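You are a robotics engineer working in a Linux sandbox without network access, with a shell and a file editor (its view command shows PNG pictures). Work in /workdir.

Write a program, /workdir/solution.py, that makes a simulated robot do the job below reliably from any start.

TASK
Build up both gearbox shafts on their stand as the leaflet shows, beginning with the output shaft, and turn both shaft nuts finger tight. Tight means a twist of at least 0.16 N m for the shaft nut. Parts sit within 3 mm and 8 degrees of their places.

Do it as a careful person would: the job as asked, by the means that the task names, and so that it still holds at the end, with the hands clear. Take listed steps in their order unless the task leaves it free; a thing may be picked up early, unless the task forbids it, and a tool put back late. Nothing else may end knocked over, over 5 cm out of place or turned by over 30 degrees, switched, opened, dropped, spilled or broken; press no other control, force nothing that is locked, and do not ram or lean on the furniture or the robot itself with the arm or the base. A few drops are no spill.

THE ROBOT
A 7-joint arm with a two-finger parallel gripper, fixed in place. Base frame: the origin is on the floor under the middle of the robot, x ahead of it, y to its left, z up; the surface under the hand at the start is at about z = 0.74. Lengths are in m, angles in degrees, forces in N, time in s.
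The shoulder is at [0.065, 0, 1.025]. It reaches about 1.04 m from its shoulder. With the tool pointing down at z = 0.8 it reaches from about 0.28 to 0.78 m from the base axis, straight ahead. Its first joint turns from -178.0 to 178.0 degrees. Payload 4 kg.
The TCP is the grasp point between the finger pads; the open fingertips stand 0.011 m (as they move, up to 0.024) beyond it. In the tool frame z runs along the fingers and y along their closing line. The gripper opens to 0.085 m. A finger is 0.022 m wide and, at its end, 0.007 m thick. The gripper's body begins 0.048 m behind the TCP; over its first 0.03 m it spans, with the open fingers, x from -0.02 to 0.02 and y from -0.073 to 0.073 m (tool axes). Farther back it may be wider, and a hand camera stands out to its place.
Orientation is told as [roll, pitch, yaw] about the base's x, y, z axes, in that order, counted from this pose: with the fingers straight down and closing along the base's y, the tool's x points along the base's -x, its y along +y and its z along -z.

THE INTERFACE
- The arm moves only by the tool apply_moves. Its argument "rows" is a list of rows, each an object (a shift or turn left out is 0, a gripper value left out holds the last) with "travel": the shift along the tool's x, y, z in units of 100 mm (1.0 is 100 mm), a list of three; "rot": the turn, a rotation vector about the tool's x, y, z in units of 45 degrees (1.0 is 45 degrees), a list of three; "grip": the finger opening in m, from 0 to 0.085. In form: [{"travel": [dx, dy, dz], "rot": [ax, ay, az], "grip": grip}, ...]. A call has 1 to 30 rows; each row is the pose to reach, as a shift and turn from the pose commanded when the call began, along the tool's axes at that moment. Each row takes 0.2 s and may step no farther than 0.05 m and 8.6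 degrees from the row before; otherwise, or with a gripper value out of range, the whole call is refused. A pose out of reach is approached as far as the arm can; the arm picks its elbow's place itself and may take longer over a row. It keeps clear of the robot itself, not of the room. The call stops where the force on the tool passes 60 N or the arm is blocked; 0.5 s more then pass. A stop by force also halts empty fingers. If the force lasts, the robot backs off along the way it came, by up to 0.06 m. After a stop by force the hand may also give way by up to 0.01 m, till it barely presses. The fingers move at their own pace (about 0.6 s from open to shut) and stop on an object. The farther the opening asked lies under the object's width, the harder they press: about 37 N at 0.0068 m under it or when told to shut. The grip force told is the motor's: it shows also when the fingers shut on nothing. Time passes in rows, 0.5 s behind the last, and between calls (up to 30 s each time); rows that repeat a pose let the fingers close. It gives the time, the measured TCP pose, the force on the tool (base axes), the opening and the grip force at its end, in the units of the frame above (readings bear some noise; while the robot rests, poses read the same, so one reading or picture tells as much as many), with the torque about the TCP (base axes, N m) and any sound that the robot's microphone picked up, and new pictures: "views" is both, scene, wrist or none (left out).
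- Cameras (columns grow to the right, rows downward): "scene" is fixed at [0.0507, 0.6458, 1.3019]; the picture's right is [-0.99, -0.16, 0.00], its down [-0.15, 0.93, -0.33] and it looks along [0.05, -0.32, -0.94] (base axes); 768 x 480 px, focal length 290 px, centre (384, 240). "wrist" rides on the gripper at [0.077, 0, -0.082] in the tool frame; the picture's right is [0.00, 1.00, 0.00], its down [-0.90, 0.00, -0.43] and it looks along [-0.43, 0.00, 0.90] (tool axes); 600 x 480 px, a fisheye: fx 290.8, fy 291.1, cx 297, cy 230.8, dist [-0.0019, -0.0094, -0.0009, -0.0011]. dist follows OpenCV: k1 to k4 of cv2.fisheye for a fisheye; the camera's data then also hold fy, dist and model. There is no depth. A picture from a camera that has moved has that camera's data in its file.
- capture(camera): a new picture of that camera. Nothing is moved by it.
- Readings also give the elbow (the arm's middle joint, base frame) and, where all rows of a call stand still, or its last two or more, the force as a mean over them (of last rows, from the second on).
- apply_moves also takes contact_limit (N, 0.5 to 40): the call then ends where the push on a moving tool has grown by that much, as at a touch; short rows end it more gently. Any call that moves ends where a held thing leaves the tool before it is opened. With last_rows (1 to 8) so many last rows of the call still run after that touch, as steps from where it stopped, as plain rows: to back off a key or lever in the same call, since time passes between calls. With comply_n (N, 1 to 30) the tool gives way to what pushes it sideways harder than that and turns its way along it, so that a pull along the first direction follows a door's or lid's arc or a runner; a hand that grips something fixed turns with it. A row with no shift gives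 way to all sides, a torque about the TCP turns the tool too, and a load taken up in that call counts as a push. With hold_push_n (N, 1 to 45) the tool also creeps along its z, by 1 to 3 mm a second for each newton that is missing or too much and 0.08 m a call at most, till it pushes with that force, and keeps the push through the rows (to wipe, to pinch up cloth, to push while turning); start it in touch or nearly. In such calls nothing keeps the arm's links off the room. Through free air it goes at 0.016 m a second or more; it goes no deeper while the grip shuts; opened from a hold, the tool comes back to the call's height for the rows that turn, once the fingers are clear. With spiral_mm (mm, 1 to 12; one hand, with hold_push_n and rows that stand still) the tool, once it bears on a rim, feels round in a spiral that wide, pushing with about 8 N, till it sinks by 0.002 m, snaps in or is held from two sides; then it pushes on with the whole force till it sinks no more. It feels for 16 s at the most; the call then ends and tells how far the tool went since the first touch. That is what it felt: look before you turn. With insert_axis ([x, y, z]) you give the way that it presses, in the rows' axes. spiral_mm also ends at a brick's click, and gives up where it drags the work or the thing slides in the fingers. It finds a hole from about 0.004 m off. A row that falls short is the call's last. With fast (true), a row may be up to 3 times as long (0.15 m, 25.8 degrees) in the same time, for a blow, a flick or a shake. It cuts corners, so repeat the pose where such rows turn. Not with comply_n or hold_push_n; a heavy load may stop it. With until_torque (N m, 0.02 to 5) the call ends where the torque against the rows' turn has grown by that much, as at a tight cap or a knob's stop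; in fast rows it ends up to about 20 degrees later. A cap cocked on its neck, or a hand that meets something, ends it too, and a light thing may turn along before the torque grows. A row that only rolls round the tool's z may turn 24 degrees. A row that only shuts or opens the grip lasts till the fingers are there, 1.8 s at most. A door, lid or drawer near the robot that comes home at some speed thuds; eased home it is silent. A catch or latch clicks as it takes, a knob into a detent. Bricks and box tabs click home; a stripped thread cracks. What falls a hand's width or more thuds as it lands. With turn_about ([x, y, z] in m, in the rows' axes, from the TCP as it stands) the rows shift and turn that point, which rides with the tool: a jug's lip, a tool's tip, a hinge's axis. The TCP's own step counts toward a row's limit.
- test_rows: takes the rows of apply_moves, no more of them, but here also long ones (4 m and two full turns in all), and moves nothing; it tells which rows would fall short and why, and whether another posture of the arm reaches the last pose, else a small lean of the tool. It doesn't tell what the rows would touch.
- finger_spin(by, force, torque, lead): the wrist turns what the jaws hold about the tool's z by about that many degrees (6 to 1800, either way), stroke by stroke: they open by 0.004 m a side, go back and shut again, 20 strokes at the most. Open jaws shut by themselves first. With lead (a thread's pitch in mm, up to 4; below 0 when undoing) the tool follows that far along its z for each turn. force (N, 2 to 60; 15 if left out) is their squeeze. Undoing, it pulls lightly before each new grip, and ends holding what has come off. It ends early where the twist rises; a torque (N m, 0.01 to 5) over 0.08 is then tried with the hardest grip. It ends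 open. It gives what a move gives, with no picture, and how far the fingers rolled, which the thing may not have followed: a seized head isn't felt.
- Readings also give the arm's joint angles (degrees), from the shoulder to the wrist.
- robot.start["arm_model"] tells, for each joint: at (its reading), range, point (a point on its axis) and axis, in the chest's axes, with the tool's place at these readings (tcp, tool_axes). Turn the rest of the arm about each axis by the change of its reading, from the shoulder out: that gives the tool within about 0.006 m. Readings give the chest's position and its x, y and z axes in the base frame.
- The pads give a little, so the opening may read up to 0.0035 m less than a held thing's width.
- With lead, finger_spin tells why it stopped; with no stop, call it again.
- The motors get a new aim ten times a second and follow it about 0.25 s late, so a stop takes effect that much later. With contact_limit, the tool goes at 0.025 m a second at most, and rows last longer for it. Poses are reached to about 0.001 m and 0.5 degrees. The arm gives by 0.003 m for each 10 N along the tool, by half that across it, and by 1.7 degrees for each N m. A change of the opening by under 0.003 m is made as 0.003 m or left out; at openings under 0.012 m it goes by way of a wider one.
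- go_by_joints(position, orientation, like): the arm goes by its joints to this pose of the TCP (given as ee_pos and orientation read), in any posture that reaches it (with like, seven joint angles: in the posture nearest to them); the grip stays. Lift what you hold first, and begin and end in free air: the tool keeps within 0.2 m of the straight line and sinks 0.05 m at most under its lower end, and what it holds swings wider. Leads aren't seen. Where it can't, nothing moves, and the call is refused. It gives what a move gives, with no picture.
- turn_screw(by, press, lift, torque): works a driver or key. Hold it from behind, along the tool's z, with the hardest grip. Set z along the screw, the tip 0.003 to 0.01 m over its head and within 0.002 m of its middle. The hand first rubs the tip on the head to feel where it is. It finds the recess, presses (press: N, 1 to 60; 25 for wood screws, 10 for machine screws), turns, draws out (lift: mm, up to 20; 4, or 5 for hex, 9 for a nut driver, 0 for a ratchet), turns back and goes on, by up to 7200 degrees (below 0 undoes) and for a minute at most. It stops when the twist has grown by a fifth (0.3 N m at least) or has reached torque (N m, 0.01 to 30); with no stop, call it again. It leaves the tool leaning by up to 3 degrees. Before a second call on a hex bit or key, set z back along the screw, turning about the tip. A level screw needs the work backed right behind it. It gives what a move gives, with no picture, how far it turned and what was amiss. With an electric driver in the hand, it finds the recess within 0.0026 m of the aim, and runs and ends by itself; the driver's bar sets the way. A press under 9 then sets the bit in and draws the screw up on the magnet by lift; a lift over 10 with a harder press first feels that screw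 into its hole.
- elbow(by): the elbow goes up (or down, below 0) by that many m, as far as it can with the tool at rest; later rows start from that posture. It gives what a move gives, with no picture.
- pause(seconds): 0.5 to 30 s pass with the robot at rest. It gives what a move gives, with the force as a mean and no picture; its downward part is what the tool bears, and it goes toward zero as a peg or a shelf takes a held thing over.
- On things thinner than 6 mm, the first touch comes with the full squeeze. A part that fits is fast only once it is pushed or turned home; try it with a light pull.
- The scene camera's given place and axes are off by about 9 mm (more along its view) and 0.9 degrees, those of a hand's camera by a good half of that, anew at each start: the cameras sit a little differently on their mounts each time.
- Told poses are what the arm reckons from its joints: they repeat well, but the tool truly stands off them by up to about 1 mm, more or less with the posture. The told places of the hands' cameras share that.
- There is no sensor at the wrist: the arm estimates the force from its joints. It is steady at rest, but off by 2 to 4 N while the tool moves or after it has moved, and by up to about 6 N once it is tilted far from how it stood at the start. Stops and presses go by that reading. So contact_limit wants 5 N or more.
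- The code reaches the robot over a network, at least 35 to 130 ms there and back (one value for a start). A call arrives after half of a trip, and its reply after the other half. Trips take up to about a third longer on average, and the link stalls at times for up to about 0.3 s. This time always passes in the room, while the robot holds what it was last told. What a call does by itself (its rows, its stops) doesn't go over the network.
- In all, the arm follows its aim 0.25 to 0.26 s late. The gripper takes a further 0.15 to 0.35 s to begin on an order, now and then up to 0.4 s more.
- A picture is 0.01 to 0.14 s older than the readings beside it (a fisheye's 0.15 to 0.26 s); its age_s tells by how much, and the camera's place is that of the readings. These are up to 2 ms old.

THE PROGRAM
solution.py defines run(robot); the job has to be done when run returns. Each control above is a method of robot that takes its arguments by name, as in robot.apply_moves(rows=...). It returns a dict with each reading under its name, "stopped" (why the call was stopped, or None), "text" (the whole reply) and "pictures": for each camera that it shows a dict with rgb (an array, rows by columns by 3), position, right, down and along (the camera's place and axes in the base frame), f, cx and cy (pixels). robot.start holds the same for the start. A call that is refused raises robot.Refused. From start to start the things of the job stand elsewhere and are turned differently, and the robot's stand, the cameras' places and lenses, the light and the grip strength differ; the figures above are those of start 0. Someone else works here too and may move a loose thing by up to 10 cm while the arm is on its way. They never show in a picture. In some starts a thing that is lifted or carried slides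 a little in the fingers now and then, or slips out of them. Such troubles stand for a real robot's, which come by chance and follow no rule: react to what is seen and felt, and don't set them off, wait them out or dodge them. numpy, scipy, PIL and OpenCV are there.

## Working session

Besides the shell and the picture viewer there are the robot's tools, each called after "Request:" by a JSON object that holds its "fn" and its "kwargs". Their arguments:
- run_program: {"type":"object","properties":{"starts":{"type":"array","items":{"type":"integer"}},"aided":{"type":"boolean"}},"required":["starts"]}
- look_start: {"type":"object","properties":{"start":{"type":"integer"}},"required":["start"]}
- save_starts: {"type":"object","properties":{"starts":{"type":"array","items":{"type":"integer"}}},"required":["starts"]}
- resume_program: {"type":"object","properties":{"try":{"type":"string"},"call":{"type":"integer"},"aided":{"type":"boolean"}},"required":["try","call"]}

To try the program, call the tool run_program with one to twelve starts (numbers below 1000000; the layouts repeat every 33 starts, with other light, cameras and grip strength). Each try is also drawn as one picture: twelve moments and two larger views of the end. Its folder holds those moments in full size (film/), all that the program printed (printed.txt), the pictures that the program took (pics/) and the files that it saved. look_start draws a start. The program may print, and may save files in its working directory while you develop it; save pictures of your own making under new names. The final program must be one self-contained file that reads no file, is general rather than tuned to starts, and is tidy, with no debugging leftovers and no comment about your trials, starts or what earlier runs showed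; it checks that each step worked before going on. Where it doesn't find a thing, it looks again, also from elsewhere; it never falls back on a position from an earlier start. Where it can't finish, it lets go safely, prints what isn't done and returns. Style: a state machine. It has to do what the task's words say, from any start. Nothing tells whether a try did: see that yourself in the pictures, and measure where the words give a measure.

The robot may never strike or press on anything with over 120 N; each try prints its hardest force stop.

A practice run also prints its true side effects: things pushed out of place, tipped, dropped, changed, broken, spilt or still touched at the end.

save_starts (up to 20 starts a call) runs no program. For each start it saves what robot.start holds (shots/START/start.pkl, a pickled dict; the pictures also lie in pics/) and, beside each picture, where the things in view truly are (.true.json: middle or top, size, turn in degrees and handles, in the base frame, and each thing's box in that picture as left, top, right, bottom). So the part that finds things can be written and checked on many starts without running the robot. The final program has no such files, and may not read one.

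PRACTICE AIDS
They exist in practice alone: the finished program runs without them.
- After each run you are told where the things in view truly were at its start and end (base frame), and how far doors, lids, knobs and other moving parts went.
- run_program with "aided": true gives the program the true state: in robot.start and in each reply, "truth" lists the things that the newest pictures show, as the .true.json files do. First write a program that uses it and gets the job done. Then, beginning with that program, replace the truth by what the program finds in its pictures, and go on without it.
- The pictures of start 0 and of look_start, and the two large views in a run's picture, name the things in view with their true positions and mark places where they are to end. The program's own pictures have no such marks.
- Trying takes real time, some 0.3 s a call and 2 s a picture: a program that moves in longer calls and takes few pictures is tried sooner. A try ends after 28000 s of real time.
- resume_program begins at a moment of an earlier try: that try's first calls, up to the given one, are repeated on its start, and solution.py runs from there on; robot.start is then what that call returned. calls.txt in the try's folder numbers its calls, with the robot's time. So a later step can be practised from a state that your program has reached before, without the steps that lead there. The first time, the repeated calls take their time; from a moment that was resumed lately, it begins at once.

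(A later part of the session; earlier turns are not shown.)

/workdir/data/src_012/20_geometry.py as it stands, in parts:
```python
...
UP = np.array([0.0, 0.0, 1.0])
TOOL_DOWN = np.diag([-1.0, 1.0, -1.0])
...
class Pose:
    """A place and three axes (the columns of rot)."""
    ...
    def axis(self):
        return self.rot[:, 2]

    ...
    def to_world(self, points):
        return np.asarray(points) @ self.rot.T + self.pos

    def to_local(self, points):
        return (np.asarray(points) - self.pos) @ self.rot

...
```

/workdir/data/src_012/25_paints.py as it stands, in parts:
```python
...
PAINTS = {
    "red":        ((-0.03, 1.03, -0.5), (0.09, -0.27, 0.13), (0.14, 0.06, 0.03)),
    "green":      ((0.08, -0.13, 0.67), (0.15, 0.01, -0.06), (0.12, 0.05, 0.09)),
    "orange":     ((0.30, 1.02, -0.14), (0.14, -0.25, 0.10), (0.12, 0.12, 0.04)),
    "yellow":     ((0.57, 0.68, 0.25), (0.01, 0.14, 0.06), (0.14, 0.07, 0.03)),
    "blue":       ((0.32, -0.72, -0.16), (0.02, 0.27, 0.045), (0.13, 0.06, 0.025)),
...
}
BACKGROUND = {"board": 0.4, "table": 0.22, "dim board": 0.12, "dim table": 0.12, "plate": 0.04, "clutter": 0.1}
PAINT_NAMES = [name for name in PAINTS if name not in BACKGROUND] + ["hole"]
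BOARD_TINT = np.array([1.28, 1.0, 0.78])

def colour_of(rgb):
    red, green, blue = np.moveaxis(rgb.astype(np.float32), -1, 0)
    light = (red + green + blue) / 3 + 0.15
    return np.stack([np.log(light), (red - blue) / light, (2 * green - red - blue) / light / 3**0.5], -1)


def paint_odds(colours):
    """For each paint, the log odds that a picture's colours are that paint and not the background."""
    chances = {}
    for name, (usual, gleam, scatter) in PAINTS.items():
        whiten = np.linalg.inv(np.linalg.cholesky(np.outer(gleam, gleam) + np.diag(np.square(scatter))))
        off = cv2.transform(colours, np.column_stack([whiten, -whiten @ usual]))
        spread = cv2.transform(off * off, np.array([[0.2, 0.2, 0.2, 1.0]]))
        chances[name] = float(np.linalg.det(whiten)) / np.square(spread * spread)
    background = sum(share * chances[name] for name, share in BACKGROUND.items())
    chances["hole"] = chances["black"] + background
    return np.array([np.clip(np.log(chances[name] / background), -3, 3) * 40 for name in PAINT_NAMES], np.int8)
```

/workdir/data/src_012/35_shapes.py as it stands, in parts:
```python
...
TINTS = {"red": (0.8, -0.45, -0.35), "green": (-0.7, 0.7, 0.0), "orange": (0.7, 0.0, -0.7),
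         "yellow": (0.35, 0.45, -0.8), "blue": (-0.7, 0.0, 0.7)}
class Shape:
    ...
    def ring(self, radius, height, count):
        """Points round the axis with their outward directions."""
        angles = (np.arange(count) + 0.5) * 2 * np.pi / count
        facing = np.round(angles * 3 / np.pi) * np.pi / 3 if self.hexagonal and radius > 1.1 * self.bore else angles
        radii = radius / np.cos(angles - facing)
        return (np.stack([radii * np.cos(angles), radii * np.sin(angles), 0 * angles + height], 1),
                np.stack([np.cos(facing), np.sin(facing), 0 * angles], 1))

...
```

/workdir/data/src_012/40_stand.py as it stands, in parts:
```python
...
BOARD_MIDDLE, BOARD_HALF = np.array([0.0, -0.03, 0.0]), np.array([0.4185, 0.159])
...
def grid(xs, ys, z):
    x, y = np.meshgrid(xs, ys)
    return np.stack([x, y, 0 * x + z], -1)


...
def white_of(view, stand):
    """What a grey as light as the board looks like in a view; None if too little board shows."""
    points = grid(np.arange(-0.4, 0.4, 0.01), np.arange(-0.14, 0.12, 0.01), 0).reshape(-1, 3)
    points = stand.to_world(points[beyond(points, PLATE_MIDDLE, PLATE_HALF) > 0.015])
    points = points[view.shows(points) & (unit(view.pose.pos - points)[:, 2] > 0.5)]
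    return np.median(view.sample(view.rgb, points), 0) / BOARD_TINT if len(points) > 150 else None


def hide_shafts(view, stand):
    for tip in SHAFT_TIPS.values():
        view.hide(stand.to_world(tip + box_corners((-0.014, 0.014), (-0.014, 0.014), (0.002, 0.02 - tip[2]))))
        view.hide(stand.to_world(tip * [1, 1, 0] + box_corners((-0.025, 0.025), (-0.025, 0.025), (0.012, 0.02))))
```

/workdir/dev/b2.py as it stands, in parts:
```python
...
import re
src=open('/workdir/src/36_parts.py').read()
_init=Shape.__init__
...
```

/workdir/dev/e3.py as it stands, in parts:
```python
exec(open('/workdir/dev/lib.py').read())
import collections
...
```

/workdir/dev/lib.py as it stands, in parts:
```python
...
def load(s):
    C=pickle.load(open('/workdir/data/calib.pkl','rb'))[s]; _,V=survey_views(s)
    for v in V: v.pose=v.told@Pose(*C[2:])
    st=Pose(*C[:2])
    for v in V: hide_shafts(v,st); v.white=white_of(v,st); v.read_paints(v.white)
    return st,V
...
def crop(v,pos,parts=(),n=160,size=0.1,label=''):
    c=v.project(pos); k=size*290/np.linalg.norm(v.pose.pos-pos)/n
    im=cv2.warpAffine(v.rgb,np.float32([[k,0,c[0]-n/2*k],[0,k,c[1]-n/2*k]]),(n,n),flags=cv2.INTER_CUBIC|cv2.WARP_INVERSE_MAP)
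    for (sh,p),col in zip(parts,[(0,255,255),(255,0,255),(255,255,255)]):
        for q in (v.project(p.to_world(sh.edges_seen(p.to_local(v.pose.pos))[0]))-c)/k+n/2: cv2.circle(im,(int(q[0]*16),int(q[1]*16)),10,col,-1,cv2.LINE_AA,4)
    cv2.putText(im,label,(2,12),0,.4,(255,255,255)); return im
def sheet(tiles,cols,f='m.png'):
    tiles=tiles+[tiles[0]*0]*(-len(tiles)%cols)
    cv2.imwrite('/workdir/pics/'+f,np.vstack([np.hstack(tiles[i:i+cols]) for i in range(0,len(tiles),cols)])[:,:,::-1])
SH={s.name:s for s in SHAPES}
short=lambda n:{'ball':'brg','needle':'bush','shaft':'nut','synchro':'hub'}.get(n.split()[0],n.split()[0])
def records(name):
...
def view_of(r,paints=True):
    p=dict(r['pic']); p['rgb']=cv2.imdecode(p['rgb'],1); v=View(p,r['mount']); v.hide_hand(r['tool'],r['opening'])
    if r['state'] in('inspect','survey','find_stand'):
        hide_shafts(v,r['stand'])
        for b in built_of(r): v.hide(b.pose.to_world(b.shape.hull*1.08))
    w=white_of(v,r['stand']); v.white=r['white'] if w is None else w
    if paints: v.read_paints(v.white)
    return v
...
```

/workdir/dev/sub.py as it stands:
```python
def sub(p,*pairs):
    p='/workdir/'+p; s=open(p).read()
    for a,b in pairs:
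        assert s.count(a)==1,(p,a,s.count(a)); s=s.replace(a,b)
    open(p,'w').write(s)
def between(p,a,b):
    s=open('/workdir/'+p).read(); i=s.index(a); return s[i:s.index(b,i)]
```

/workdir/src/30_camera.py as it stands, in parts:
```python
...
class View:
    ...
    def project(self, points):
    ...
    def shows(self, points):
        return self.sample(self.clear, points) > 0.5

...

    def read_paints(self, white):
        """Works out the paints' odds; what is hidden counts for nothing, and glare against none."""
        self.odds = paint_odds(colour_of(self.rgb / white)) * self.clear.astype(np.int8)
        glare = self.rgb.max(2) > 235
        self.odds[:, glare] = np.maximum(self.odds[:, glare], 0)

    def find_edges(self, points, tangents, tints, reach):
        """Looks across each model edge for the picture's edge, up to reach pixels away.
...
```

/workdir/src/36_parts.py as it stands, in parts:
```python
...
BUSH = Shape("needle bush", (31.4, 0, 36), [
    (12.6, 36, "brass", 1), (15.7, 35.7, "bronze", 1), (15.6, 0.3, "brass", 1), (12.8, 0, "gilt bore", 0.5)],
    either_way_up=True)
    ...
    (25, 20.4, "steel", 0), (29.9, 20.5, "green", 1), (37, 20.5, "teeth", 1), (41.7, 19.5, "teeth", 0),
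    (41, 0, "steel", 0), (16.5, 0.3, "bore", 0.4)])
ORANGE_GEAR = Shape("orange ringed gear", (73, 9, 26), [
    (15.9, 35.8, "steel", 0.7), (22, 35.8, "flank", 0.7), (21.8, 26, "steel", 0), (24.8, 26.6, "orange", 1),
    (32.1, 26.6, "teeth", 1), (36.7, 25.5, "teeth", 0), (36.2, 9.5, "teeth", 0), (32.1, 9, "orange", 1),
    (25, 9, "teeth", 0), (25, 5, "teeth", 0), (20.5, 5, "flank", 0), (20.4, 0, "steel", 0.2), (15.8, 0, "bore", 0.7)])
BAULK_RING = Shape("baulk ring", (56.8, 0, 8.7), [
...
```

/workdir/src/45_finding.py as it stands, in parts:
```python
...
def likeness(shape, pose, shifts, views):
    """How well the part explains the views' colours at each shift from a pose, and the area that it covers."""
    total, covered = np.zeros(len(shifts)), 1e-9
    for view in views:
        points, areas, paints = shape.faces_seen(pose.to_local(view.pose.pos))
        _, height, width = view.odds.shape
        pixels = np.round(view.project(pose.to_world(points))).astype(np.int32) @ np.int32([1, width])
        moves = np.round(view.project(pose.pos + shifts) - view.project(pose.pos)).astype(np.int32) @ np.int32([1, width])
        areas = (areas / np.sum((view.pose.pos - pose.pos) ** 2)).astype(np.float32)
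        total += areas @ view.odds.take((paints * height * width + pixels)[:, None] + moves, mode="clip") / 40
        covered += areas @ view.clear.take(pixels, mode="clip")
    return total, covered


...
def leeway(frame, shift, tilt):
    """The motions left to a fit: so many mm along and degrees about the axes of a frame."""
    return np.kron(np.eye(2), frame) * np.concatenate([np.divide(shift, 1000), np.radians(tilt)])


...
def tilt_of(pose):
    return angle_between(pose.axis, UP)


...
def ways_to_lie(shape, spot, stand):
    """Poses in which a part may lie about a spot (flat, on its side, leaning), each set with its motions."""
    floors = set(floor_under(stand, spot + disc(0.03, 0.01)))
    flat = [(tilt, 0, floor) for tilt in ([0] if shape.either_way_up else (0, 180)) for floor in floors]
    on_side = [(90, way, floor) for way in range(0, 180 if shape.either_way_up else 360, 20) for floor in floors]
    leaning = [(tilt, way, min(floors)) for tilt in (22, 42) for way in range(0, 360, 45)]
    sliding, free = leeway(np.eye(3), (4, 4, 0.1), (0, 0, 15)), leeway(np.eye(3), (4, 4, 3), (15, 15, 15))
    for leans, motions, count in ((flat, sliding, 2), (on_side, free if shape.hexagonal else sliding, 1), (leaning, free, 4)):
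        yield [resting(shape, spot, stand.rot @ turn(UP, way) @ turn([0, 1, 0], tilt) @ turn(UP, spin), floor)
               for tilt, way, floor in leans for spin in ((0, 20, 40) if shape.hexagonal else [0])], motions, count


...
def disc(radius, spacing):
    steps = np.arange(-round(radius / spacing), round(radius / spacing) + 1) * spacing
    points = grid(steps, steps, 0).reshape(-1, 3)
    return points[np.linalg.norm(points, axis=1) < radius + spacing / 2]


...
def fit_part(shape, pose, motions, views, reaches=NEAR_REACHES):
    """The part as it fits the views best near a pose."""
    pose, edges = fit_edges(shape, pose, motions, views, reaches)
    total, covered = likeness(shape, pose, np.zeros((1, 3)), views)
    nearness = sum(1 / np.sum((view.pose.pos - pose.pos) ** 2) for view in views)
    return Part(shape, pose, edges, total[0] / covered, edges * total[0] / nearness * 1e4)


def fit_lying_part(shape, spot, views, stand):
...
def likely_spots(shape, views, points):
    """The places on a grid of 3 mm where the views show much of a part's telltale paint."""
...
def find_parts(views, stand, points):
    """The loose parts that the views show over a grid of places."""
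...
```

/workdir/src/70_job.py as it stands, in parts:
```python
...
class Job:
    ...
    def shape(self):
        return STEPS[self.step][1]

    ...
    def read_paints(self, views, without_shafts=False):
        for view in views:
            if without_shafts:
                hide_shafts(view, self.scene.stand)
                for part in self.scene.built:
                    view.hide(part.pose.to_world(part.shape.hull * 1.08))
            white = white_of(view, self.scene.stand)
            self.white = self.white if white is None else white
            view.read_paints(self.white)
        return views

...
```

Request:
{"fn": "run_program", "kwargs": {"starts": [26,27,28,29], "aided": true}}

```text
start 26: the program ran to its end; ended at 1153 s after 552 calls; force stops 0; side effects: none; picture: runs/015_start26/film.png
truly, at the start (base frame, m): ball bearing middle [0.13, 0.491, 0.759], turned 11.0 degrees; needle bush middle [0.247, 0.591, 0.77], turned 171.0 degrees; green ringed gear middle [0.318, 0.663, 0.77], turned -49.0 degrees; baulk ring middle [0.041, 0.585, 0.756], turned 66.0 degrees; synchro hub middle [0.154, 0.6, 0.764], turned -52.0 degrees; baulk ring middle [0.132, 0.729, 0.756], turned -49.0 degrees; needle bush middle [0.059, 0.689, 0.77], turned 20.0 degrees; orange ringed gear middle [0.2, 0.816, 0.77], turned 83.0 degrees; ball bearing middle [0.279, 0.338, 0.759], turned -92.0 degrees; ball bearing middle [0.426, 0.202, 0.759], turned 79.0 degrees; yellow ringed pinion middle [0.695, 0.193, 0.761], turned -64.0 degrees; spacer sleeve middle [0.625, 0.434, 0.754], turned -24.0 degrees; red ringed pinion middle [0.558, 0.482, 0.761], turned 115.0 degrees; spacer sleeve middle [0.382, 0.313, 0.76], turned -136.0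 degrees; blue ringed pinion middle [0.719, 0.315, 0.759], turned 64.0 degrees; ball bearing middle [0.52, 0.142, 0.759], turned -8.0 degrees
truly, at the end (base frame, m): ball bearing middle [0.351, 0.525, 0.893], turned -10.0 degrees; green ringed gear middle [0.352, 0.524, 0.807], turned -60.0 degrees; synchro hub middle [0.351, 0.524, 0.837], turned -77.0 degrees; orange ringed gear middle [0.35, 0.525, 0.867], turned -32.0 degrees; ball bearing middle [0.441, 0.422, 0.781], turned 99.0 degrees; yellow ringed pinion middle [0.441, 0.422, 0.798], turned -36.0 degrees; red ringed pinion middle [0.441, 0.422, 0.832], turned 125.0 degrees; blue ringed pinion middle [0.441, 0.422, 0.866], turned 115.0 degrees; ball bearing middle [0.441, 0.423, 0.882], turned 28.0 degrees; shaft nut middle [0.441, 0.422, 0.898], turned -103.0 degrees; shaft nut middle [0.351, 0.524, 0.908], turned 105.0 degrees; shaft stand middle [0.396, 0.473, 0.832], turned -49.0 degrees; brown kit board middle [0.374, 0.453, 0.746], turned -49.0 degrees
Both shafts are built up and their nuts are tight.

start 27: the program ran to its end; ended at 964 s after 523 calls; force stops 0; side effects: none; picture: runs/015_start27/film.png
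truly, at the start (base frame, m): ball bearing middle [0.037, 0.48, 0.759], turned 47.0 degrees; needle bush middle [0.1, 0.674, 0.77], turned 63.0 degrees; green ringed gear middle [0.211, 0.674, 0.77], turned -38.0 degrees; baulk ring middle [-0.085, 0.582, 0.756], turned 162.0 degrees; synchro hub middle [0.114, 0.555, 0.764], turned 61.0 degrees; baulk ring middle [0.148, 0.809, 0.755], turned 153.0 degrees; needle bush middle [0.345, 0.704, 0.755], turned 140.0 degrees; orange ringed gear middle [0.031, 0.836, 0.764], turned -29.0 degrees; ball bearing middle [0.145, 0.44, 0.759], turned 90.0 degrees; ball bearing middle [0.53, 0.086, 0.755], turned -68.0 degrees; yellow ringed pinion middle [0.505, 0.389, 0.761], turned 125.0 degrees; spacer sleeve middle [0.433, 0.177, 0.76], turned 61.0 degrees; red ringed pinion middle [0.399, 0.606, 0.761], turned -167.0 degrees; spacer sleeve middle [0.365, 0.333, 0.76], turned 54.0 degrees; blue ringed pinion middle [0.627, 0.408, 0.761], turned 95.0 degrees; ball bearing middle [0.253, 0.347, 0.759], turned -127.0 degrees
truly, at the end (base frame, m): ball bearing middle [0.083, 0.691, 0.778], turned 119.0 degrees; green ringed gear middle [0.268, 0.543, 0.807], turned -45.0 degrees; synchro hub middle [0.269, 0.544, 0.837], turned 44.0 degrees; orange ringed gear middle [0.269, 0.544, 0.867], turned -161.0 degrees; ball bearing middle [0.376, 0.46, 0.781], turned -55.0 degrees; yellow ringed pinion middle [0.376, 0.46, 0.798], turned 148.0 degrees; red ringed pinion middle [0.376, 0.46, 0.832], turned -173.0 degrees; blue ringed pinion middle [0.375, 0.46, 0.866], turned 118.0 degrees; ball bearing middle [0.269, 0.544, 0.893], turned -119.0 degrees; shaft nut middle [0.547, 0.227, 0.759], turned 18.0 degrees; shaft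 nut middle [0.269, 0.544, 0.908], turned -30.0 degrees; shaft stand middle [0.322, 0.502, 0.832], turned -38.0 degrees; brown kit board middle [0.304, 0.478, 0.746], turned -38.0 degrees
Stopped at the ball bearing: could not find it.
Not done: ball bearing (input shaft), shaft nut (input shaft)

start 28: the program ran to its end; ended at 1101 s after 596 calls; force stops 0; side effects: none; picture: runs/015_start28/film.png
truly, at the start (base frame, m): ball bearing middle [0.382, 0.575, 0.759], turned -20.0 degrees; needle bush middle [0.257, 0.272, 0.77], turned 54.0 degrees; green ringed gear middle [0.27, 0.624, 0.77], turned -50.0 degrees; baulk ring middle [-0.054, 0.627, 0.756], turned 16.0 degrees; synchro hub middle [0.122, 0.546, 0.764], turned 140.0 degrees; baulk ring middle [0.008, 0.482, 0.755], turned 143.0 degrees; needle bush middle [0.043, 0.575, 0.77], turned -109.0 degrees; orange ringed gear middle [0.096, 0.764, 0.77], turned 97.0 degrees; ball bearing middle [0.102, 0.446, 0.759], turned -161.0 degrees; ball bearing middle [0.298, 0.196, 0.757], turned 8.0 degrees; yellow ringed pinion middle [0.466, 0.058, 0.761], turned -126.0 degrees; spacer sleeve middle [0.682, 0.233, 0.76], turned -22.0 degrees; red ringed pinion middle [0.492, 0.448, 0.761], turned 42.0 degrees; spacer sleeve middle [0.522, 0.335, 0.76], turned -98.0 degrees; blue ringed pinion middle [0.444, 0.52, 0.759], turned -31.0 degrees; ball bearing middle [0.485, 0.186, 0.759], turned 110.0 degrees
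truly, at the end (base frame, m): ball bearing middle [0.42, 0.185, 0.778], turned -62.0 degrees; green ringed gear middle [0.291, 0.478, 0.807], turned -65.0 degrees; orange ringed gear middle [0.291, 0.478, 0.867], turned -102.0 degrees; ball bearing middle [0.082, 0.697, 0.778], turned -152.0 degrees; yellow ringed pinion middle [0.466, 0.058, 0.761], turned -126.0 degrees; spacer sleeve middle [0.682, 0.233, 0.76], turned -22.0 degrees; red ringed pinion middle [0.492, 0.448, 0.761], turned 42.0 degrees; spacer sleeve middle [0.522, 0.335, 0.76], turned -98.0 degrees; blue ringed pinion middle [0.444, 0.52, 0.759], turned -31.0 degrees; ball bearing middle [0.29, 0.478, 0.893], turned 158.0 degrees; shaft nut middle [0.291, 0.478, 0.908], turned -72.0 degrees; shaft nut middle [0.634, 0.107, 0.753], turned -122.0 degrees; shaft stand middle [0.339, 0.431, 0.832], turned -44.0 degrees; brown kit board middle [0.318, 0.409, 0.746], turned -44.0 degrees; gearbox shaft set leaflet middle [0.491, 0.701, 0.873], turned -48.0 degrees
Stopped at the ball bearing: could not find it.
Not done: ball bearing (input shaft), yellow ringed pinion (input shaft), spacer sleeve (input shaft), red ringed pinion (input shaft), spacer sleeve (input shaft), blue ringed pinion (input shaft), ball bearing (input shaft), shaft nut (input shaft)

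start 29: the program ran to its end; ended at 1247 s after 668 calls; force stops 0; side effects: none; picture: runs/015_start29/film.png
truly, at the start (base frame, m): ball bearing middle [0.397, 0.314, 0.759], turned -85.0 degrees; needle bush middle [0.378, 0.373, 0.77], turned -5.0 degrees; green ringed gear middle [0.503, 0.326, 0.77], turned -15.0 degrees; baulk ring middle [0.381, 0.553, 0.753], turned 37.0 degrees; synchro hub middle [0.678, 0.15, 0.761], turned -3.0 degrees; baulk ring middle [0.482, 0.548, 0.756], turned 171.0 degrees; needle bush middle [0.644, 0.272, 0.77], turned -88.0 degrees; orange ringed gear middle [0.62, 0.518, 0.77], turned 42.0 degrees; ball bearing middle [0.456, 0.446, 0.759], turned -177.0 degrees; ball bearing middle [0.558, -0.299, 0.756], turned 64.0 degrees; yellow ringed pinion middle [0.4, 0.053, 0.761], turned -142.0 degrees; spacer sleeve middle [0.438, -0.259, 0.76], turned -25.0 degrees; red ringed pinion middle [0.366, 0.161, 0.761], turned 159.0 degrees; spacer sleeve middle [0.347, -0.026, 0.754], turned -171.0 degrees; blue ringed pinion middle [0.611, -0.058, 0.761], turned 12.0 degrees; ball bearing middle [0.66, 0.051, 0.759], turned 83.0 degrees
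truly, at the end (base frame, m): ball bearing middle [0.533, 0.201, 0.781], turned -109.0 degrees; green ringed gear middle [0.533, 0.201, 0.807], turned -24.0 degrees; baulk ring middle [0.533, 0.201, 0.85], turned -11.0 degrees; synchro hub middle [0.533, 0.201, 0.837], turned 64.0 degrees; baulk ring middle [0.533, 0.201, 0.824], turned 142.0 degrees; orange ringed gear middle [0.533, 0.2, 0.867], turned 17.0 degrees; ball bearing middle [0.546, 0.066, 0.781], turned 145.0 degrees; ball bearing middle [0.651, -0.129, 0.777], turned 170.0 degrees; yellow ringed pinion middle [0.546, 0.065, 0.798], turned -172.0 degrees; spacer sleeve middle [0.546, 0.066, 0.849], turned 19.0 degrees; red ringed pinion middle [0.546, 0.065, 0.832], turned 135.0 degrees; spacer sleeve middle [0.546, 0.065, 0.815], turned -155.0 degrees; blue ringed pinion middle [0.546, 0.065, 0.866], turned 26.0 degrees; ball bearing middle [0.533, 0.201, 0.893], turned 98.0 degrees; shaft nut middle [0.486, -0.135, 0.759], turned 48.0 degrees; shaft nut middle [0.533, 0.201, 0.908], turned 58.0 degrees
Stopped at the ball bearing: could not find it.
Not done: ball bearing (input shaft), shaft nut (input shaft)
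```

```bash
cd /workdir && N=60 python dev/sum.py 015 | grep -v "missing" | cut -c1-130 | head -100
```

```text
== 015_start26 t 1148 j3 80 drops 2 surveys 4 touches 3 cpu 95.5
 * toppled spacer sleeve False [ 0.3 -0.04 0. ] 90
14 pick spacer t782 dw 14.5 -> survey
14 inspect spacer t819 [0.559 0.2157 0.769 ] tilt 90 s8.5 c2.62 e0.51 skew 60 lean 30 roll 76 grip 16.0 -> pick
 * toppled blue ringed pinion False [ 0.15 -0.12 0. ] 90
15 pick blue r t876 dw 14.0 -> survey
15 inspect blue r t909 [0.4042 0.2763 0.7812] tilt 90 s9.1 c1.31 e0.52 skew 60 lean 30 roll -61 grip 18.0 -> pick
15 aim blue r t923 moved 1.9 0 fit [-0.6 -0.1 -1.8] c1.36 e0.15 true [-0.6 0.1 -0.3] tilt 180 -> thread
16 pick ball b t952 dw 18.1 -> inspect
16 inspect ball b t958 -> inspect
== 015_start27 t 957 j3 72 drops 0 surveys 7 touches 0 cpu 92.6
 2 inspect green t132 -> inspect
 * toppled ball bearing False [-0.3 -0. 0. ] 90
10 pick ball b t567 dw 13.5 -> survey
== 015_start28 t 1092 j3 75 drops 0 surveys 13 touches 3 cpu 137.
 * toppled ball bearing False [ 0.21 -0.12 0. ] 90
 0 pick ball b t84 dw 13.5 -> survey
 * toppled orange ringed gear True [-0.27 -0.12 0. ] 106
 7 pick orange t372 dw 12.2 -> survey
 7 inspect orange t409 -> survey
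 7 inspect orange t453 -> survey
 7 inspect orange t488 -> survey
 7 inspect orange t537 [0.0293 0.5131 0.7699] tilt 180 s23.0 c1.95 e0.28 skew 150 lean 30 roll -3 grip 17.0 -> pick
 7 carry orange t546 -> set_down
 7 set_down orange t556 -> inspect
 7 inspect orange t565 [0.1324 0.58 0.7887] tilt 90 s9.1 c1.55 e0.30 skew 60 lean 30 roll -85 grip 17.0 -> pick
 * toppled ball bearing False [-0.36 0.04 0. ] 90
 8 pick ball b t633 dw 13.5 -> survey
 * toppled shaft nut False [ 0.36 -0.12 0. ] 90
 9 pick shaft t720 dw 14.4 -> survey
 9 inspect shaft t757 [0.5049 0.0949 0.7666] tilt 92 s5.3 c2.86 e0.52 skew 75 lean 13 roll 55 grip 14.0 -> pick
 9 pick shaft t767 dw 4.3 -> carry
== 015_start29 t 1239 j3 76 drops 0 surveys 10 touches 2 cpu 122.
 * toppled synchro hub False [-0.21 0.08 0. ] 90
 4 pick synchr t230 dw 14.2 -> survey
 4 inspect synchr t271 -> survey
 4 inspect synchr t321 -> survey
 4 inspect synchr t359 [0.5969 0.3436 0.782 ] tilt 90 s8.1 c1.15 e0.45 skew 60 lean 30 roll -30 grip 15.0 -> pick
 4 aim synchr t376 moved 4.5 0 fit [ 3.6 0.1 -2.7] c2.36 e0.48 true [-0.4 -0.5 0.9] tilt 0 -> carry
 4 check_seat synchr t396 off [ 0.1 0. 76.2] tilt 1 c2.12 e0.40 true [-0.6 1.6 68.4] 11 -> pick
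 4 pick synchr t407 dw 17.9 -> check_seat
 4 check_seat synchr t413 UNSEEN true [ 0.4 2.6 68.4] 11 off [-1. 2.4 66.8] tilt 10 c1.61 e0.66 true [ 0.4 2.6 68.4] 11 -> pick
 7 pick orange t526 dw 12.1 -> inspect
 7 inspect orange t534 -> inspect
 * toppled ball bearing False [0.27 0.08 0. ] 90
10 pick ball b t790 dw 14.0 -> survey
12 inspect spacer t897 [ 0.3472 -0.0252 0.754 ] tilt 15 s9.4 c2.71 e0.33 skew 0 lean 15 roll 9 grip 12.8 -> pick
 * pick  contact_limit t 908.0 z 0.7815 F [-1.2, 0.3, 1.3] w 0.0525 row 13: changed by was asked; the commanded pose {'row 13': "t
12 pick spacer t910 dw 18.7 -> inspect
16 inspect ball b t1051 -> survey
```

```bash
cd /workdir && cat > dev/e4.py <<'E'
# collects the views of parts that truly stand on their side or lie upside down
exec(open('/workdir/dev/lib.py').read())
cases=[]
for f in sum((RUNS(p) for p in sys.argv[1:]),[]):
    R=records(f); groups=[]
    for r in R:
        if r['state'] in('survey','inspect'):
            key=(r['state'],r['step'],str(r['loose']))
            if groups and groups[-1][0]==key and len(groups[-1][1])<(6 if r['state']=='survey' else 2): groups[-1][1].append(r)
            else: groups.append((key,[r]))
    n={}
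    for key,G in groups:
        odd={(t['name'],tuple(t['centre'])):t for r in G for t in r['truth'] if t['name'] in SH and .74<t['centre'][2]<.8 and (60<t['tilt']<120 or t['tilt']>120 and not SH[t['name']].either_way_up)}
        for k,t in odd.items():
            if key[0]=='inspect' and np.linalg.norm(G[0]['part'].pos-t['centre'])>.03 or key[0]=='survey' and len(G)<6: continue
            n[k,key[0]]=n.get((k,key[0]),0)+1
            if n[k,key[0]]<=(1 if key[0]=='survey' else 3): cases.append((f,key[0],[R.index(r) if 0 else next(i for i,x in enumerate(R) if x is r) for r in G],t))
pickle.dump(cases,open('/workdir/data/odd.pkl','wb')); print(len(cases))
E
cat > dev/e5.py <<'E'
exec(open('/workdir/dev/lib.py').read())
import functools
rec=functools.lru_cache(2)(records); T=[]
for f,state,idx,t in pickle.load(open('/workdir/data/odd.pkl','rb')):
    sh=SH[t['name']]
    if sh is BUSH and 'bush' not in sys.argv: continue
    R=rec(f); V=[view_of(R[i]) for i in idx]; st=R[idx[0]]['stand']; P=np.array(t['centre']); l=st.to_local(P)
    pts=st.to_world(grid(l[0]+np.arange(-.09,.09,.003),l[1]+np.arange(-.09,.09,.003),.013))
    S=likely_spots(sh,V,pts); d=min([np.linalg.norm((s-P)[:2])*1e3 for s in S],default=99)
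    near=sorted([v for v in V if v.shows(P+disc(.02,.01)).mean()>.7],key=lambda v:np.linalg.norm(v.pose.pos-P))[:3]
    if not near: continue
    p=fit_lying_part(sh,P,near,st); F=[q for q in find_parts(V,st,pts) if np.linalg.norm(q.pose.pos-P)<.035]
    ok=len(F)==1 and F[0].shape is sh and np.linalg.norm(F[0].pose.pos-P)<.003 and abs(abs(90-tilt_of(F[0].pose))-abs(90-t['tilt']))<8 and (sh.either_way_up or abs(tilt_of(F[0].pose)-t['tilt'])<8)
    if not ok or 'all' in sys.argv:
        print(R[0]['run'],state[:4],short(sh.name),t['tilt'],'spot %.0f err %.1f tilt %.0f s%.1f e%.2f c%.2f'%(d,np.linalg.norm(p.pose.pos-P)*1e3,tilt_of(p.pose),p.score,p.edges,p.colours),'OK' if ok else [(short(q.shape.name),round(tilt_of(q.pose)),round(float(q.score),1)) for q in F])
        T+=[crop(v,P,[(sh,p.pose)]*j,n=160,size=.1,label=R[0]['run']+state[:4]) for j,v in enumerate((near*2)[:2])]
if T: sheet(T[:48],8)
E
python dev/e4.py '01[35]*'; python dev/e5.py all
```

```text
58
013_18 surv yellow 90 spot 3 err 15.0 tilt 49 s1.0 e0.12 c0.86 []
013_20 surv orange 162 spot 9 err 1.9 tilt 28 s35.4 e0.47 c2.08 [('orange', 25, 39.9)]
013_20 insp orange 162 spot 6 err 1.9 tilt 18 s24.5 e0.49 c2.26 [('orange', 18, 24.6)]
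015_26 surv spacer 90 spot 0 err 0.4 tilt 90 s9.4 e0.58 c2.34 OK
015_26 insp spacer 90 spot 3 err 0.5 tilt 90 s8.8 e0.51 c2.64 OK
015_26 surv blue 90 spot 3 err 1.5 tilt 90 s5.7 e0.30 c0.98 OK
015_26 insp blue 90 spot 3 err 1.2 tilt 90 s8.5 e0.52 c1.22 OK
015_27 surv brg 90 spot 4 err 5.3 tilt 90 s-0.2 e0.13 c-0.32 []
015_28 surv brg 90 spot 7 err 4.7 tilt 45 s-0.7 e0.17 c-0.33 []
015_28 surv orange 180 spot 3 err 0.7 tilt 180 s31.7 e0.36 c2.27 OK
015_28 insp orange 180 spot 3 err 0.4 tilt 180 s23.3 e0.27 c2.09 [('spacer', 35, 5.4)]
015_28 insp orange 180 spot 3 err 0.4 tilt 180 s23.1 e0.28 c2.00 []
015_28 insp orange 180 spot 4 err 0.2 tilt 180 s21.3 e0.26 c1.95 [('spacer', 22, 5.5)]
015_28 insp orange 90 spot 7 err 0.5 tilt 90 s9.0 e0.31 c1.51 OK
015_28 surv brg 90 spot 99 err 6.3 tilt 90 s0.6 e0.12 c0.58 []
015_28 surv brg 90 spot 7 err 0.8 tilt 90 s1.1 e0.32 c0.28 []
015_29 surv hub 90 spot 6 err 4.2 tilt 90 s7.2 e0.42 c1.35 [('hub', 90, 7.1)]
015_29 insp hub 90 spot 9 err 2.1 tilt 90 s4.8 e0.25 c1.48 []
015_29 insp hub 90 spot 9 err 1.7 tilt 90 s8.3 e0.41 c1.58 OK
015_29 insp hub 90 spot 7 err 1.9 tilt 90 s5.5 e0.30 c1.19 OK
015_29 surv brg 90 spot 6 err 1.3 tilt 90 s1.2 e0.27 c0.35 []
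015_29 insp brg 90 spot 3 err 3.8 tilt 38 s-0.8 e0.10 c-1.21 []
```

View /workdir/pics/m.png

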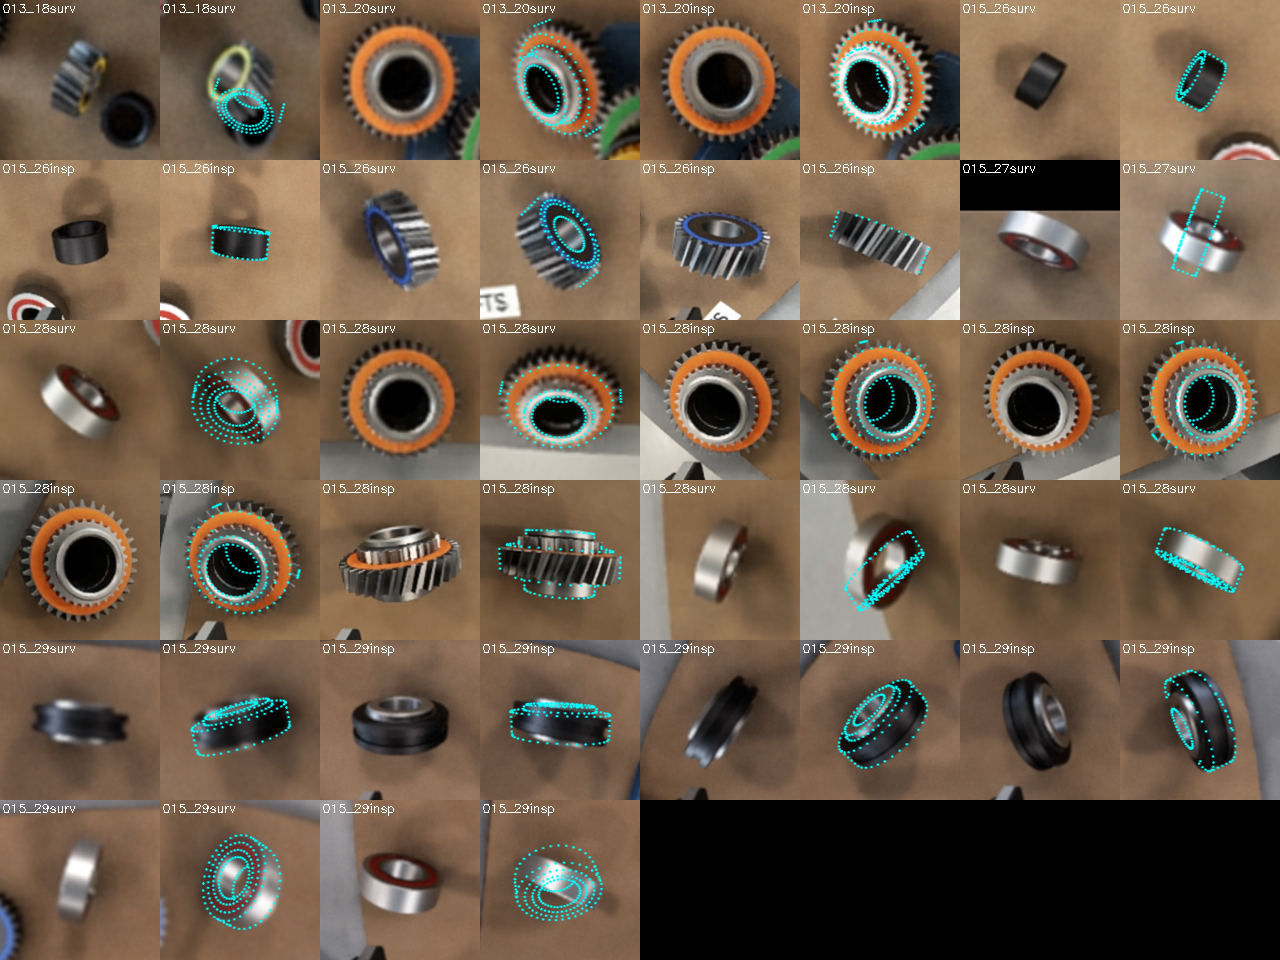

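```bash
cd /workdir && cat dev/c1.py && (time python dev/c1.py '012*' | tail -25 | cut -c1-170) 2>&1 | grep -v "^$\|user\|sys"; cat > dev/e6.py <<'E'
exec(open('/workdir/dev/lib.py').read())
import functools
rec=functools.lru_cache(2)(records); D=[]
sh=SH[sys.argv[1]]
for f,state,idx,t in pickle.load(open('/workdir/data/odd.pkl','rb')):
    if t['name']==sh.name and t['tilt']==180 and state=='inspect':
        R=rec(f); V=[view_of(R[i]) for i in idx]; p=fit_part(sh,Pose(t['centre'],TOOL_DOWN),leeway(np.eye(3),(4,4,.1),(0,0,1)),V); D+=[(v,p.pose) for v in V]
rs=np.arange(14,43,.25); zs=np.arange(-1,13,.5); M=np.zeros((len(zs),len(rs)))
for v,pose in D:
    for i,z in enumerate(zs):
        for j,r in enumerate(rs):
            pts,out=sh.ring(r/1e3,z/1e3-sh.height/2,36); _,o,c=v.find_edges(pose.to_world(pts),np.cross(UP,out)@pose.rot.T,0*out,2); M[i,j]+=(c/(1+o*o)).mean()/len(D)
for i,j in zip(*np.nonzero((M>=cv2.dilate(M,np.ones((9,5))))&(M>.2))): print(rs[j],zs[i],M[i,j].round(2))
E
python dev/e6.py 'orange ringed gear'
```

```text
# inspect benchmark: refit each final inspection and compare with the truth
exec(open('/workdir/dev/lib.py').read())
from multiprocessing import Pool
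cv2.setNumThreads(1)
def one(f):
    R=records(f); out=[]
    for i,r in enumerate(R):
        if r['state']=='aim' and R[i-1]['state']=='inspect':
            sh=STEPS[r['step']][1]; V=[view_of(x) for x in R[i-2:i]]; t=time.process_time()
            p=fit_lying_part(sh,r['part'].pos+[.004,-.005,0],V,r['stand']); T=true_of(R[i-1],p.pose.pos) or true_of(R[i-2],p.pose.pos)
            out.append((r['run'],r['step'],short(sh.name),tilt_of(p.pose),T['tilt'] if T else -1,(p.pose.pos-T['centre'])*1e3 if T else np.zeros(3),min(angle_between(p.pose.axis,r['part'].axis),angle_between(-p.pose.axis,r['part'].axis)),p.edges,p.colours,p.score,time.process_time()-t))
    return out
if __name__=='__main__':
    O=sum(Pool(2).map(one,RUNS(sys.argv[1] if sys.argv[1:] else '*')),[])
    for o in O:
        if o[3]>1 and (sys.argv[2:] or abs(o[3]-o[4])>3) or o[4]>1>o[3] or o[6]>3 or np.linalg.norm(o[5])>2.2 or o[7]<.4: print('%s %2d %-6s tilt %.0f true %.0f off %s vs run %.0f e%.2f c%.2f s%.1f'%(*o[:5],o[5].round(1),*o[6:10]))
    for n in sorted({o[2] for o in O}):
        A=np.array([o[7:] for o in O if o[2]==n]); print('%-7s'%n,len(A),'min',A.min(0).round(2),'med',np.median(A,0).round(2))
012_10  9 nut    tilt 27 true -1 off [0. 0. 0.] vs run 0 e0.68 c1.73 s9.6
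012_10 17 nut    tilt 41 true -1 off [0. 0. 0.] vs run 0 e0.59 c2.88 s12.0
012_11 17 nut    tilt 31 true -1 off [0. 0. 0.] vs run 0 e0.66 c2.63 s14.2
012_12 12 spacer tilt 43 true 32 off [-1.7 -0.7  0.9] vs run 71 e0.31 c2.60 s8.2
012_12 14 spacer tilt 26 true 25 off [-0.7 -0.7 -0.1] vs run 51 e0.34 c2.75 s9.6
012_3 17 nut    tilt 41 true -1 off [0. 0. 0.] vs run 0 e0.66 c2.80 s14.8
012_5  9 nut    tilt 44 true -1 off [0. 0. 0.] vs run 0 e0.68 c2.74 s15.3
012_6 17 nut    tilt 38 true -1 off [0. 0. 0.] vs run 0 e0.63 c2.50 s12.6
012_8 14 spacer tilt 27 true 29 off [ 0.1 -0.3  0.8] vs run 12 e0.58 c2.54 s15.3
012_8 17 nut    tilt 31 true -1 off [0. 0. 0.] vs run 0 e0.67 c2.70 s14.7
baulk   24 min [ 0.58  1.21 17.18  0.09] med [ 0.63  1.36 21.19  0.1 ]
blue    12 min [ 0.59  1.71 24.82  0.08] med [ 0.63  2.04 34.15  0.09]
brg     48 min [ 0.55  1.34 16.76  0.07] med [ 0.62  2.03 27.08  0.1 ]
bush    24 min [ 0.47  1.84 11.79  0.08] med [ 0.56  2.39 15.67  0.08]
green   12 min [ 0.54  1.46 41.8   0.07] med [ 0.57  1.77 51.3   0.12]
hub     12 min [ 0.62  1.75 32.44  0.09] med [ 0.69  2.18 41.19  0.09]
nut     24 min [0.59 1.73 9.64 0.1 ] med [ 0.67  2.66 14.67  0.12]
orange  12 min [ 0.59  1.67 44.11  0.12] med [ 0.65  1.94 48.55  0.13]
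red     12 min [ 0.63  1.52 22.23  0.08] med [ 0.67  2.05 28.97  0.09]
spacer  24 min [0.31 2.02 8.23 0.07] med [ 0.58  2.47 14.07  0.09]
yellow  12 min [ 0.58  1.72 17.54  0.08] med [ 0.61  2.05 19.93  0.09]
real	0m21.759s
20.5 -0.5 0.47
25.25 0.0 0.36
16.0 1.0 0.77
18.25 1.0 0.42
34.0 1.0 0.2
27.0 2.5 0.32
19.5 3.0 0.49
23.75 4.5 0.45
18.75 6.0 0.52
29.5 6.5 0.3
14.5 7.0 0.46
23.0 8.0 0.36
25.75 8.0 0.48
25.0 11.5 0.46
28.0 11.5 0.27
32.25 11.5 0.68
36.75 11.5 0.29
15.5 12.0 0.51
17.0 12.0 0.51
22.0 12.0 0.39
```

```bash
cd /workdir && python - <<'E'
exec(open('dev/sub.py').read())
sub('src/36_parts.py',('''(36.2, 9.5, "teeth", 0), (32.1, 9, "orange", 1),
    (25, 9, "teeth", 0), (25, 5, "teeth", 0), (20.5, 5, "flank", 0), (20.4, 0, "steel", 0.2), (15.8, 0, "bore", 0.7)])''',
'''(36.2, 12, "teeth", 0), (32.2, 11.5, "orange", 1),
    (25, 11.5, "teeth", 0), (25, 5, "teeth", 0), (20.5, 5, "flank", 0), (20.4, 0, "steel", 0.2), (16.1, 1, "bore", 0.4)])'''),
('''    (41, 0, "steel", 0), (16.5, 0.3, "bore", 0.4)])''','''    (41, 6, "teeth", 0), (37, 5.5, "green", 1), (29.9, 5.5, "steel", 1), (21.8, 6, "flank", 0), (22, 0, "steel", 0.7),
    (16.3, 0.2, "bore", 0.4)])'''))
f='src/25_paints.py'
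sub(f,(between(f,'BACKGROUND =','BOARD_TINT'),'''BACKGROUND = {"board": (0.7, 0.03), "dim board": (0.2, 0.02), "table": (0.02, 0.6), "dim table": (0.02, 0.25),
              "plate": (0.04, 0.04), "clutter": (0.1, 0.1)}  # the shares on and off the board
PAINT_NAMES = [name for name in PAINTS if name not in BACKGROUND] + ["hole", "any"]
'''),('def paint_odds(colours):','def paint_odds(colours, on_board):'),
('''sum(share * chances[name] for name, share in BACKGROUND.items())
''','''sum((off + (on - off) * on_board) * chances[name] for name, (on, off) in BACKGROUND.items())
    chances["any"] = 0.3 * (chances["steel"] + chances["teeth"]) + chances["clutter"]
'''))
f='src/30_camera.py'
sub(f,('''    def read_paints(self, white):''','''    def read_paints(self, white, board):'''),
('''        self.odds = paint_odds(colour_of(self.rgb / white)) * self.clear.astype(np.int8)
''','''        on_board = cv2.fillPoly(np.zeros(self.clear.shape, np.float32), [np.round(self.project(board)).astype(np.int32)], 1)
        self.odds = paint_odds(colour_of(self.rgb / white), cv2.blur(on_board, (15, 15))) * self.clear.astype(np.int8)
'''))
sub('src/40_stand.py',('''def hide_shafts''','''def board_outline(stand):
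    corners = BOARD_MIDDLE + np.array([[1, 1, 0], [-1, 1, 0], [-1, -1, 0], [1, -1, 0]]) * [*BOARD_HALF, 0]
    return stand.to_world(np.linspace(corners, np.roll(corners, -1, 0), 30, axis=1).reshape(-1, 3))


def hide_shafts'''))
sub('src/70_job.py',('view.read_paints(self.white)','view.read_paints(self.white, board_outline(self.scene.stand))'))
sub('dev/lib.py',("v.white=white_of(v,st); v.read_paints(v.white)","v.white=white_of(v,st); v.read_paints(v.white,board_outline(st))"),("if paints: v.read_paints(v.white)","if paints: v.read_paints(v.white,board_outline(r['stand']))"))
f='src/45_finding.py'
sub(f,('''        _, height, width = view.odds.shape
''','''        if abs(pose.axis[2]) < 0.35 and shape.key_paint in TINTS:
            paints = np.full_like(paints, PAINT_NAMES.index("any"))  # on its side, steel catches the light differently
        _, height, width = view.odds.shape
'''),('else 360, 20) for floor','else 360, 15) for floor'),('free if shape.hexagonal else sliding, 1)','free if shape.hexagonal else sliding, 2)'))
E
python dev/e5.py all; python dev/c1.py '012*' | tail -25 | cut -c1-170
```

```text
013_18 surv yellow 90 spot 3 err 3.1 tilt 90 s4.4 e0.19 c1.81 []
013_20 surv orange 162 spot 9 err 1.9 tilt 27 s41.2 e0.48 c2.40 [('orange', 18, 29.5)]
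013_20 insp orange 162 spot 6 err 1.9 tilt 18 s29.1 e0.50 c2.64 [('orange', 32, 33.9)]
015_26 surv spacer 90 spot 0 err 0.4 tilt 90 s10.0 e0.59 c2.49 OK
015_26 insp spacer 90 spot 3 err 0.5 tilt 90 s9.2 e0.51 c2.79 OK
015_26 surv blue 90 spot 3 err 2.0 tilt 90 s16.0 e0.31 c2.56 OK
015_26 insp blue 90 spot 15 err 1.2 tilt 90 s17.6 e0.52 c2.53 OK
015_27 surv brg 90 spot 4 err 1.2 tilt 90 s10.3 e0.35 c2.19 OK
015_28 surv brg 90 spot 7 err 0.3 tilt 90 s12.1 e0.35 c2.31 OK
015_28 surv orange 180 spot 3 err 1.2 tilt 0 s28.9 e0.55 c2.50 [('orange', 0, 29.1)]
015_28 insp orange 180 spot 3 err 0.4 tilt 180 s25.8 e0.26 c2.46 [('spacer', 28, 7.5)]
015_28 insp orange 180 spot 3 err 0.2 tilt 180 s25.1 e0.25 c2.49 [('spacer', 10, 6.1)]
015_28 insp orange 180 spot 4 err 0.3 tilt 180 s25.4 e0.25 c2.49 []
015_28 insp orange 90 spot 7 err 0.5 tilt 90 s13.4 e0.26 c2.62 [('hub', 90, 7.1)]
015_28 surv brg 90 spot 99 err 0.6 tilt 90 s7.0 e0.24 c2.20 []
015_28 surv brg 90 spot 7 err 0.8 tilt 90 s10.1 e0.32 c2.46 OK
015_29 surv hub 90 spot 3 err 1.1 tilt 90 s11.7 e0.44 c2.07 OK
015_29 insp hub 90 spot 9 err 1.6 tilt 90 s11.8 e0.43 c2.08 OK
015_29 insp hub 90 spot 9 err 1.6 tilt 90 s11.3 e0.41 c2.16 OK
015_29 insp hub 90 spot 7 err 1.1 tilt 90 s12.3 e0.45 c1.74 OK
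015_29 surv brg 90 spot 9 err 1.3 tilt 90 s7.1 e0.27 c2.08 []
015_29 insp brg 90 spot 3 err 1.1 tilt 90 s6.5 e0.34 c1.82 []
012_10  9 nut    tilt 27 true -1 off [0. 0. 0.] vs run 0 e0.68 c1.75 s9.8
012_10 17 nut    tilt 41 true -1 off [0. 0. 0.] vs run 0 e0.59 c2.87 s12.0
012_11 17 nut    tilt 31 true -1 off [0. 0. 0.] vs run 0 e0.66 c2.63 s14.2
012_12 12 spacer tilt 39 true 32 off [-0.9 -0.4  1. ] vs run 51 e0.32 c2.66 s6.0
012_12 14 spacer tilt 26 true 25 off [-0.7 -0.7 -0.1] vs run 51 e0.34 c2.61 s9.1
012_3 17 nut    tilt 41 true -1 off [0. 0. 0.] vs run 0 e0.66 c2.79 s14.7
012_5  9 nut    tilt 44 true -1 off [0. 0. 0.] vs run 0 e0.68 c2.74 s15.3
012_6 17 nut    tilt 38 true -1 off [0. 0. 0.] vs run 0 e0.63 c2.49 s12.6
012_8 14 spacer tilt 27 true 29 off [ 0.1 -0.3  0.8] vs run 12 e0.58 c2.42 s14.6
012_8 17 nut    tilt 31 true -1 off [0. 0. 0.] vs run 0 e0.67 c2.70 s14.7
baulk   24 min [ 0.58  1.23 17.39  0.09] med [ 0.63  1.35 21.04  0.11]
blue    12 min [ 0.59  1.41 20.52  0.1 ] med [ 0.63  2.56 43.51  0.11]
brg     48 min [ 0.55  1.58 15.62  0.11] med [ 0.62  2.47 33.4   0.12]
bush    24 min [ 0.47  1.9  13.07  0.09] med [ 0.56  2.38 15.51  0.1 ]
green   12 min [ 0.54  1.73 48.95  0.14] med [ 0.57  2.49 68.51  0.15]
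hub     12 min [ 0.62  2.14 36.3   0.1 ] med [ 0.69  2.83 52.56  0.11]
nut     24 min [0.59 1.75 9.79 0.12] med [ 0.67  2.65 14.64  0.14]
orange  12 min [ 0.61  1.57 39.75  0.13] med [ 0.67  2.04 55.3   0.16]
red     12 min [ 0.63  1.82 25.01  0.09] med [ 0.66  2.51 34.8   0.11]
spacer  24 min [0.32 2.01 6.04 0.08] med [ 0.58  2.43 14.4   0.1 ]
yellow  12 min [ 0.58  1.55 15.97  0.09] med [ 0.61  2.15 21.52  0.11]
```

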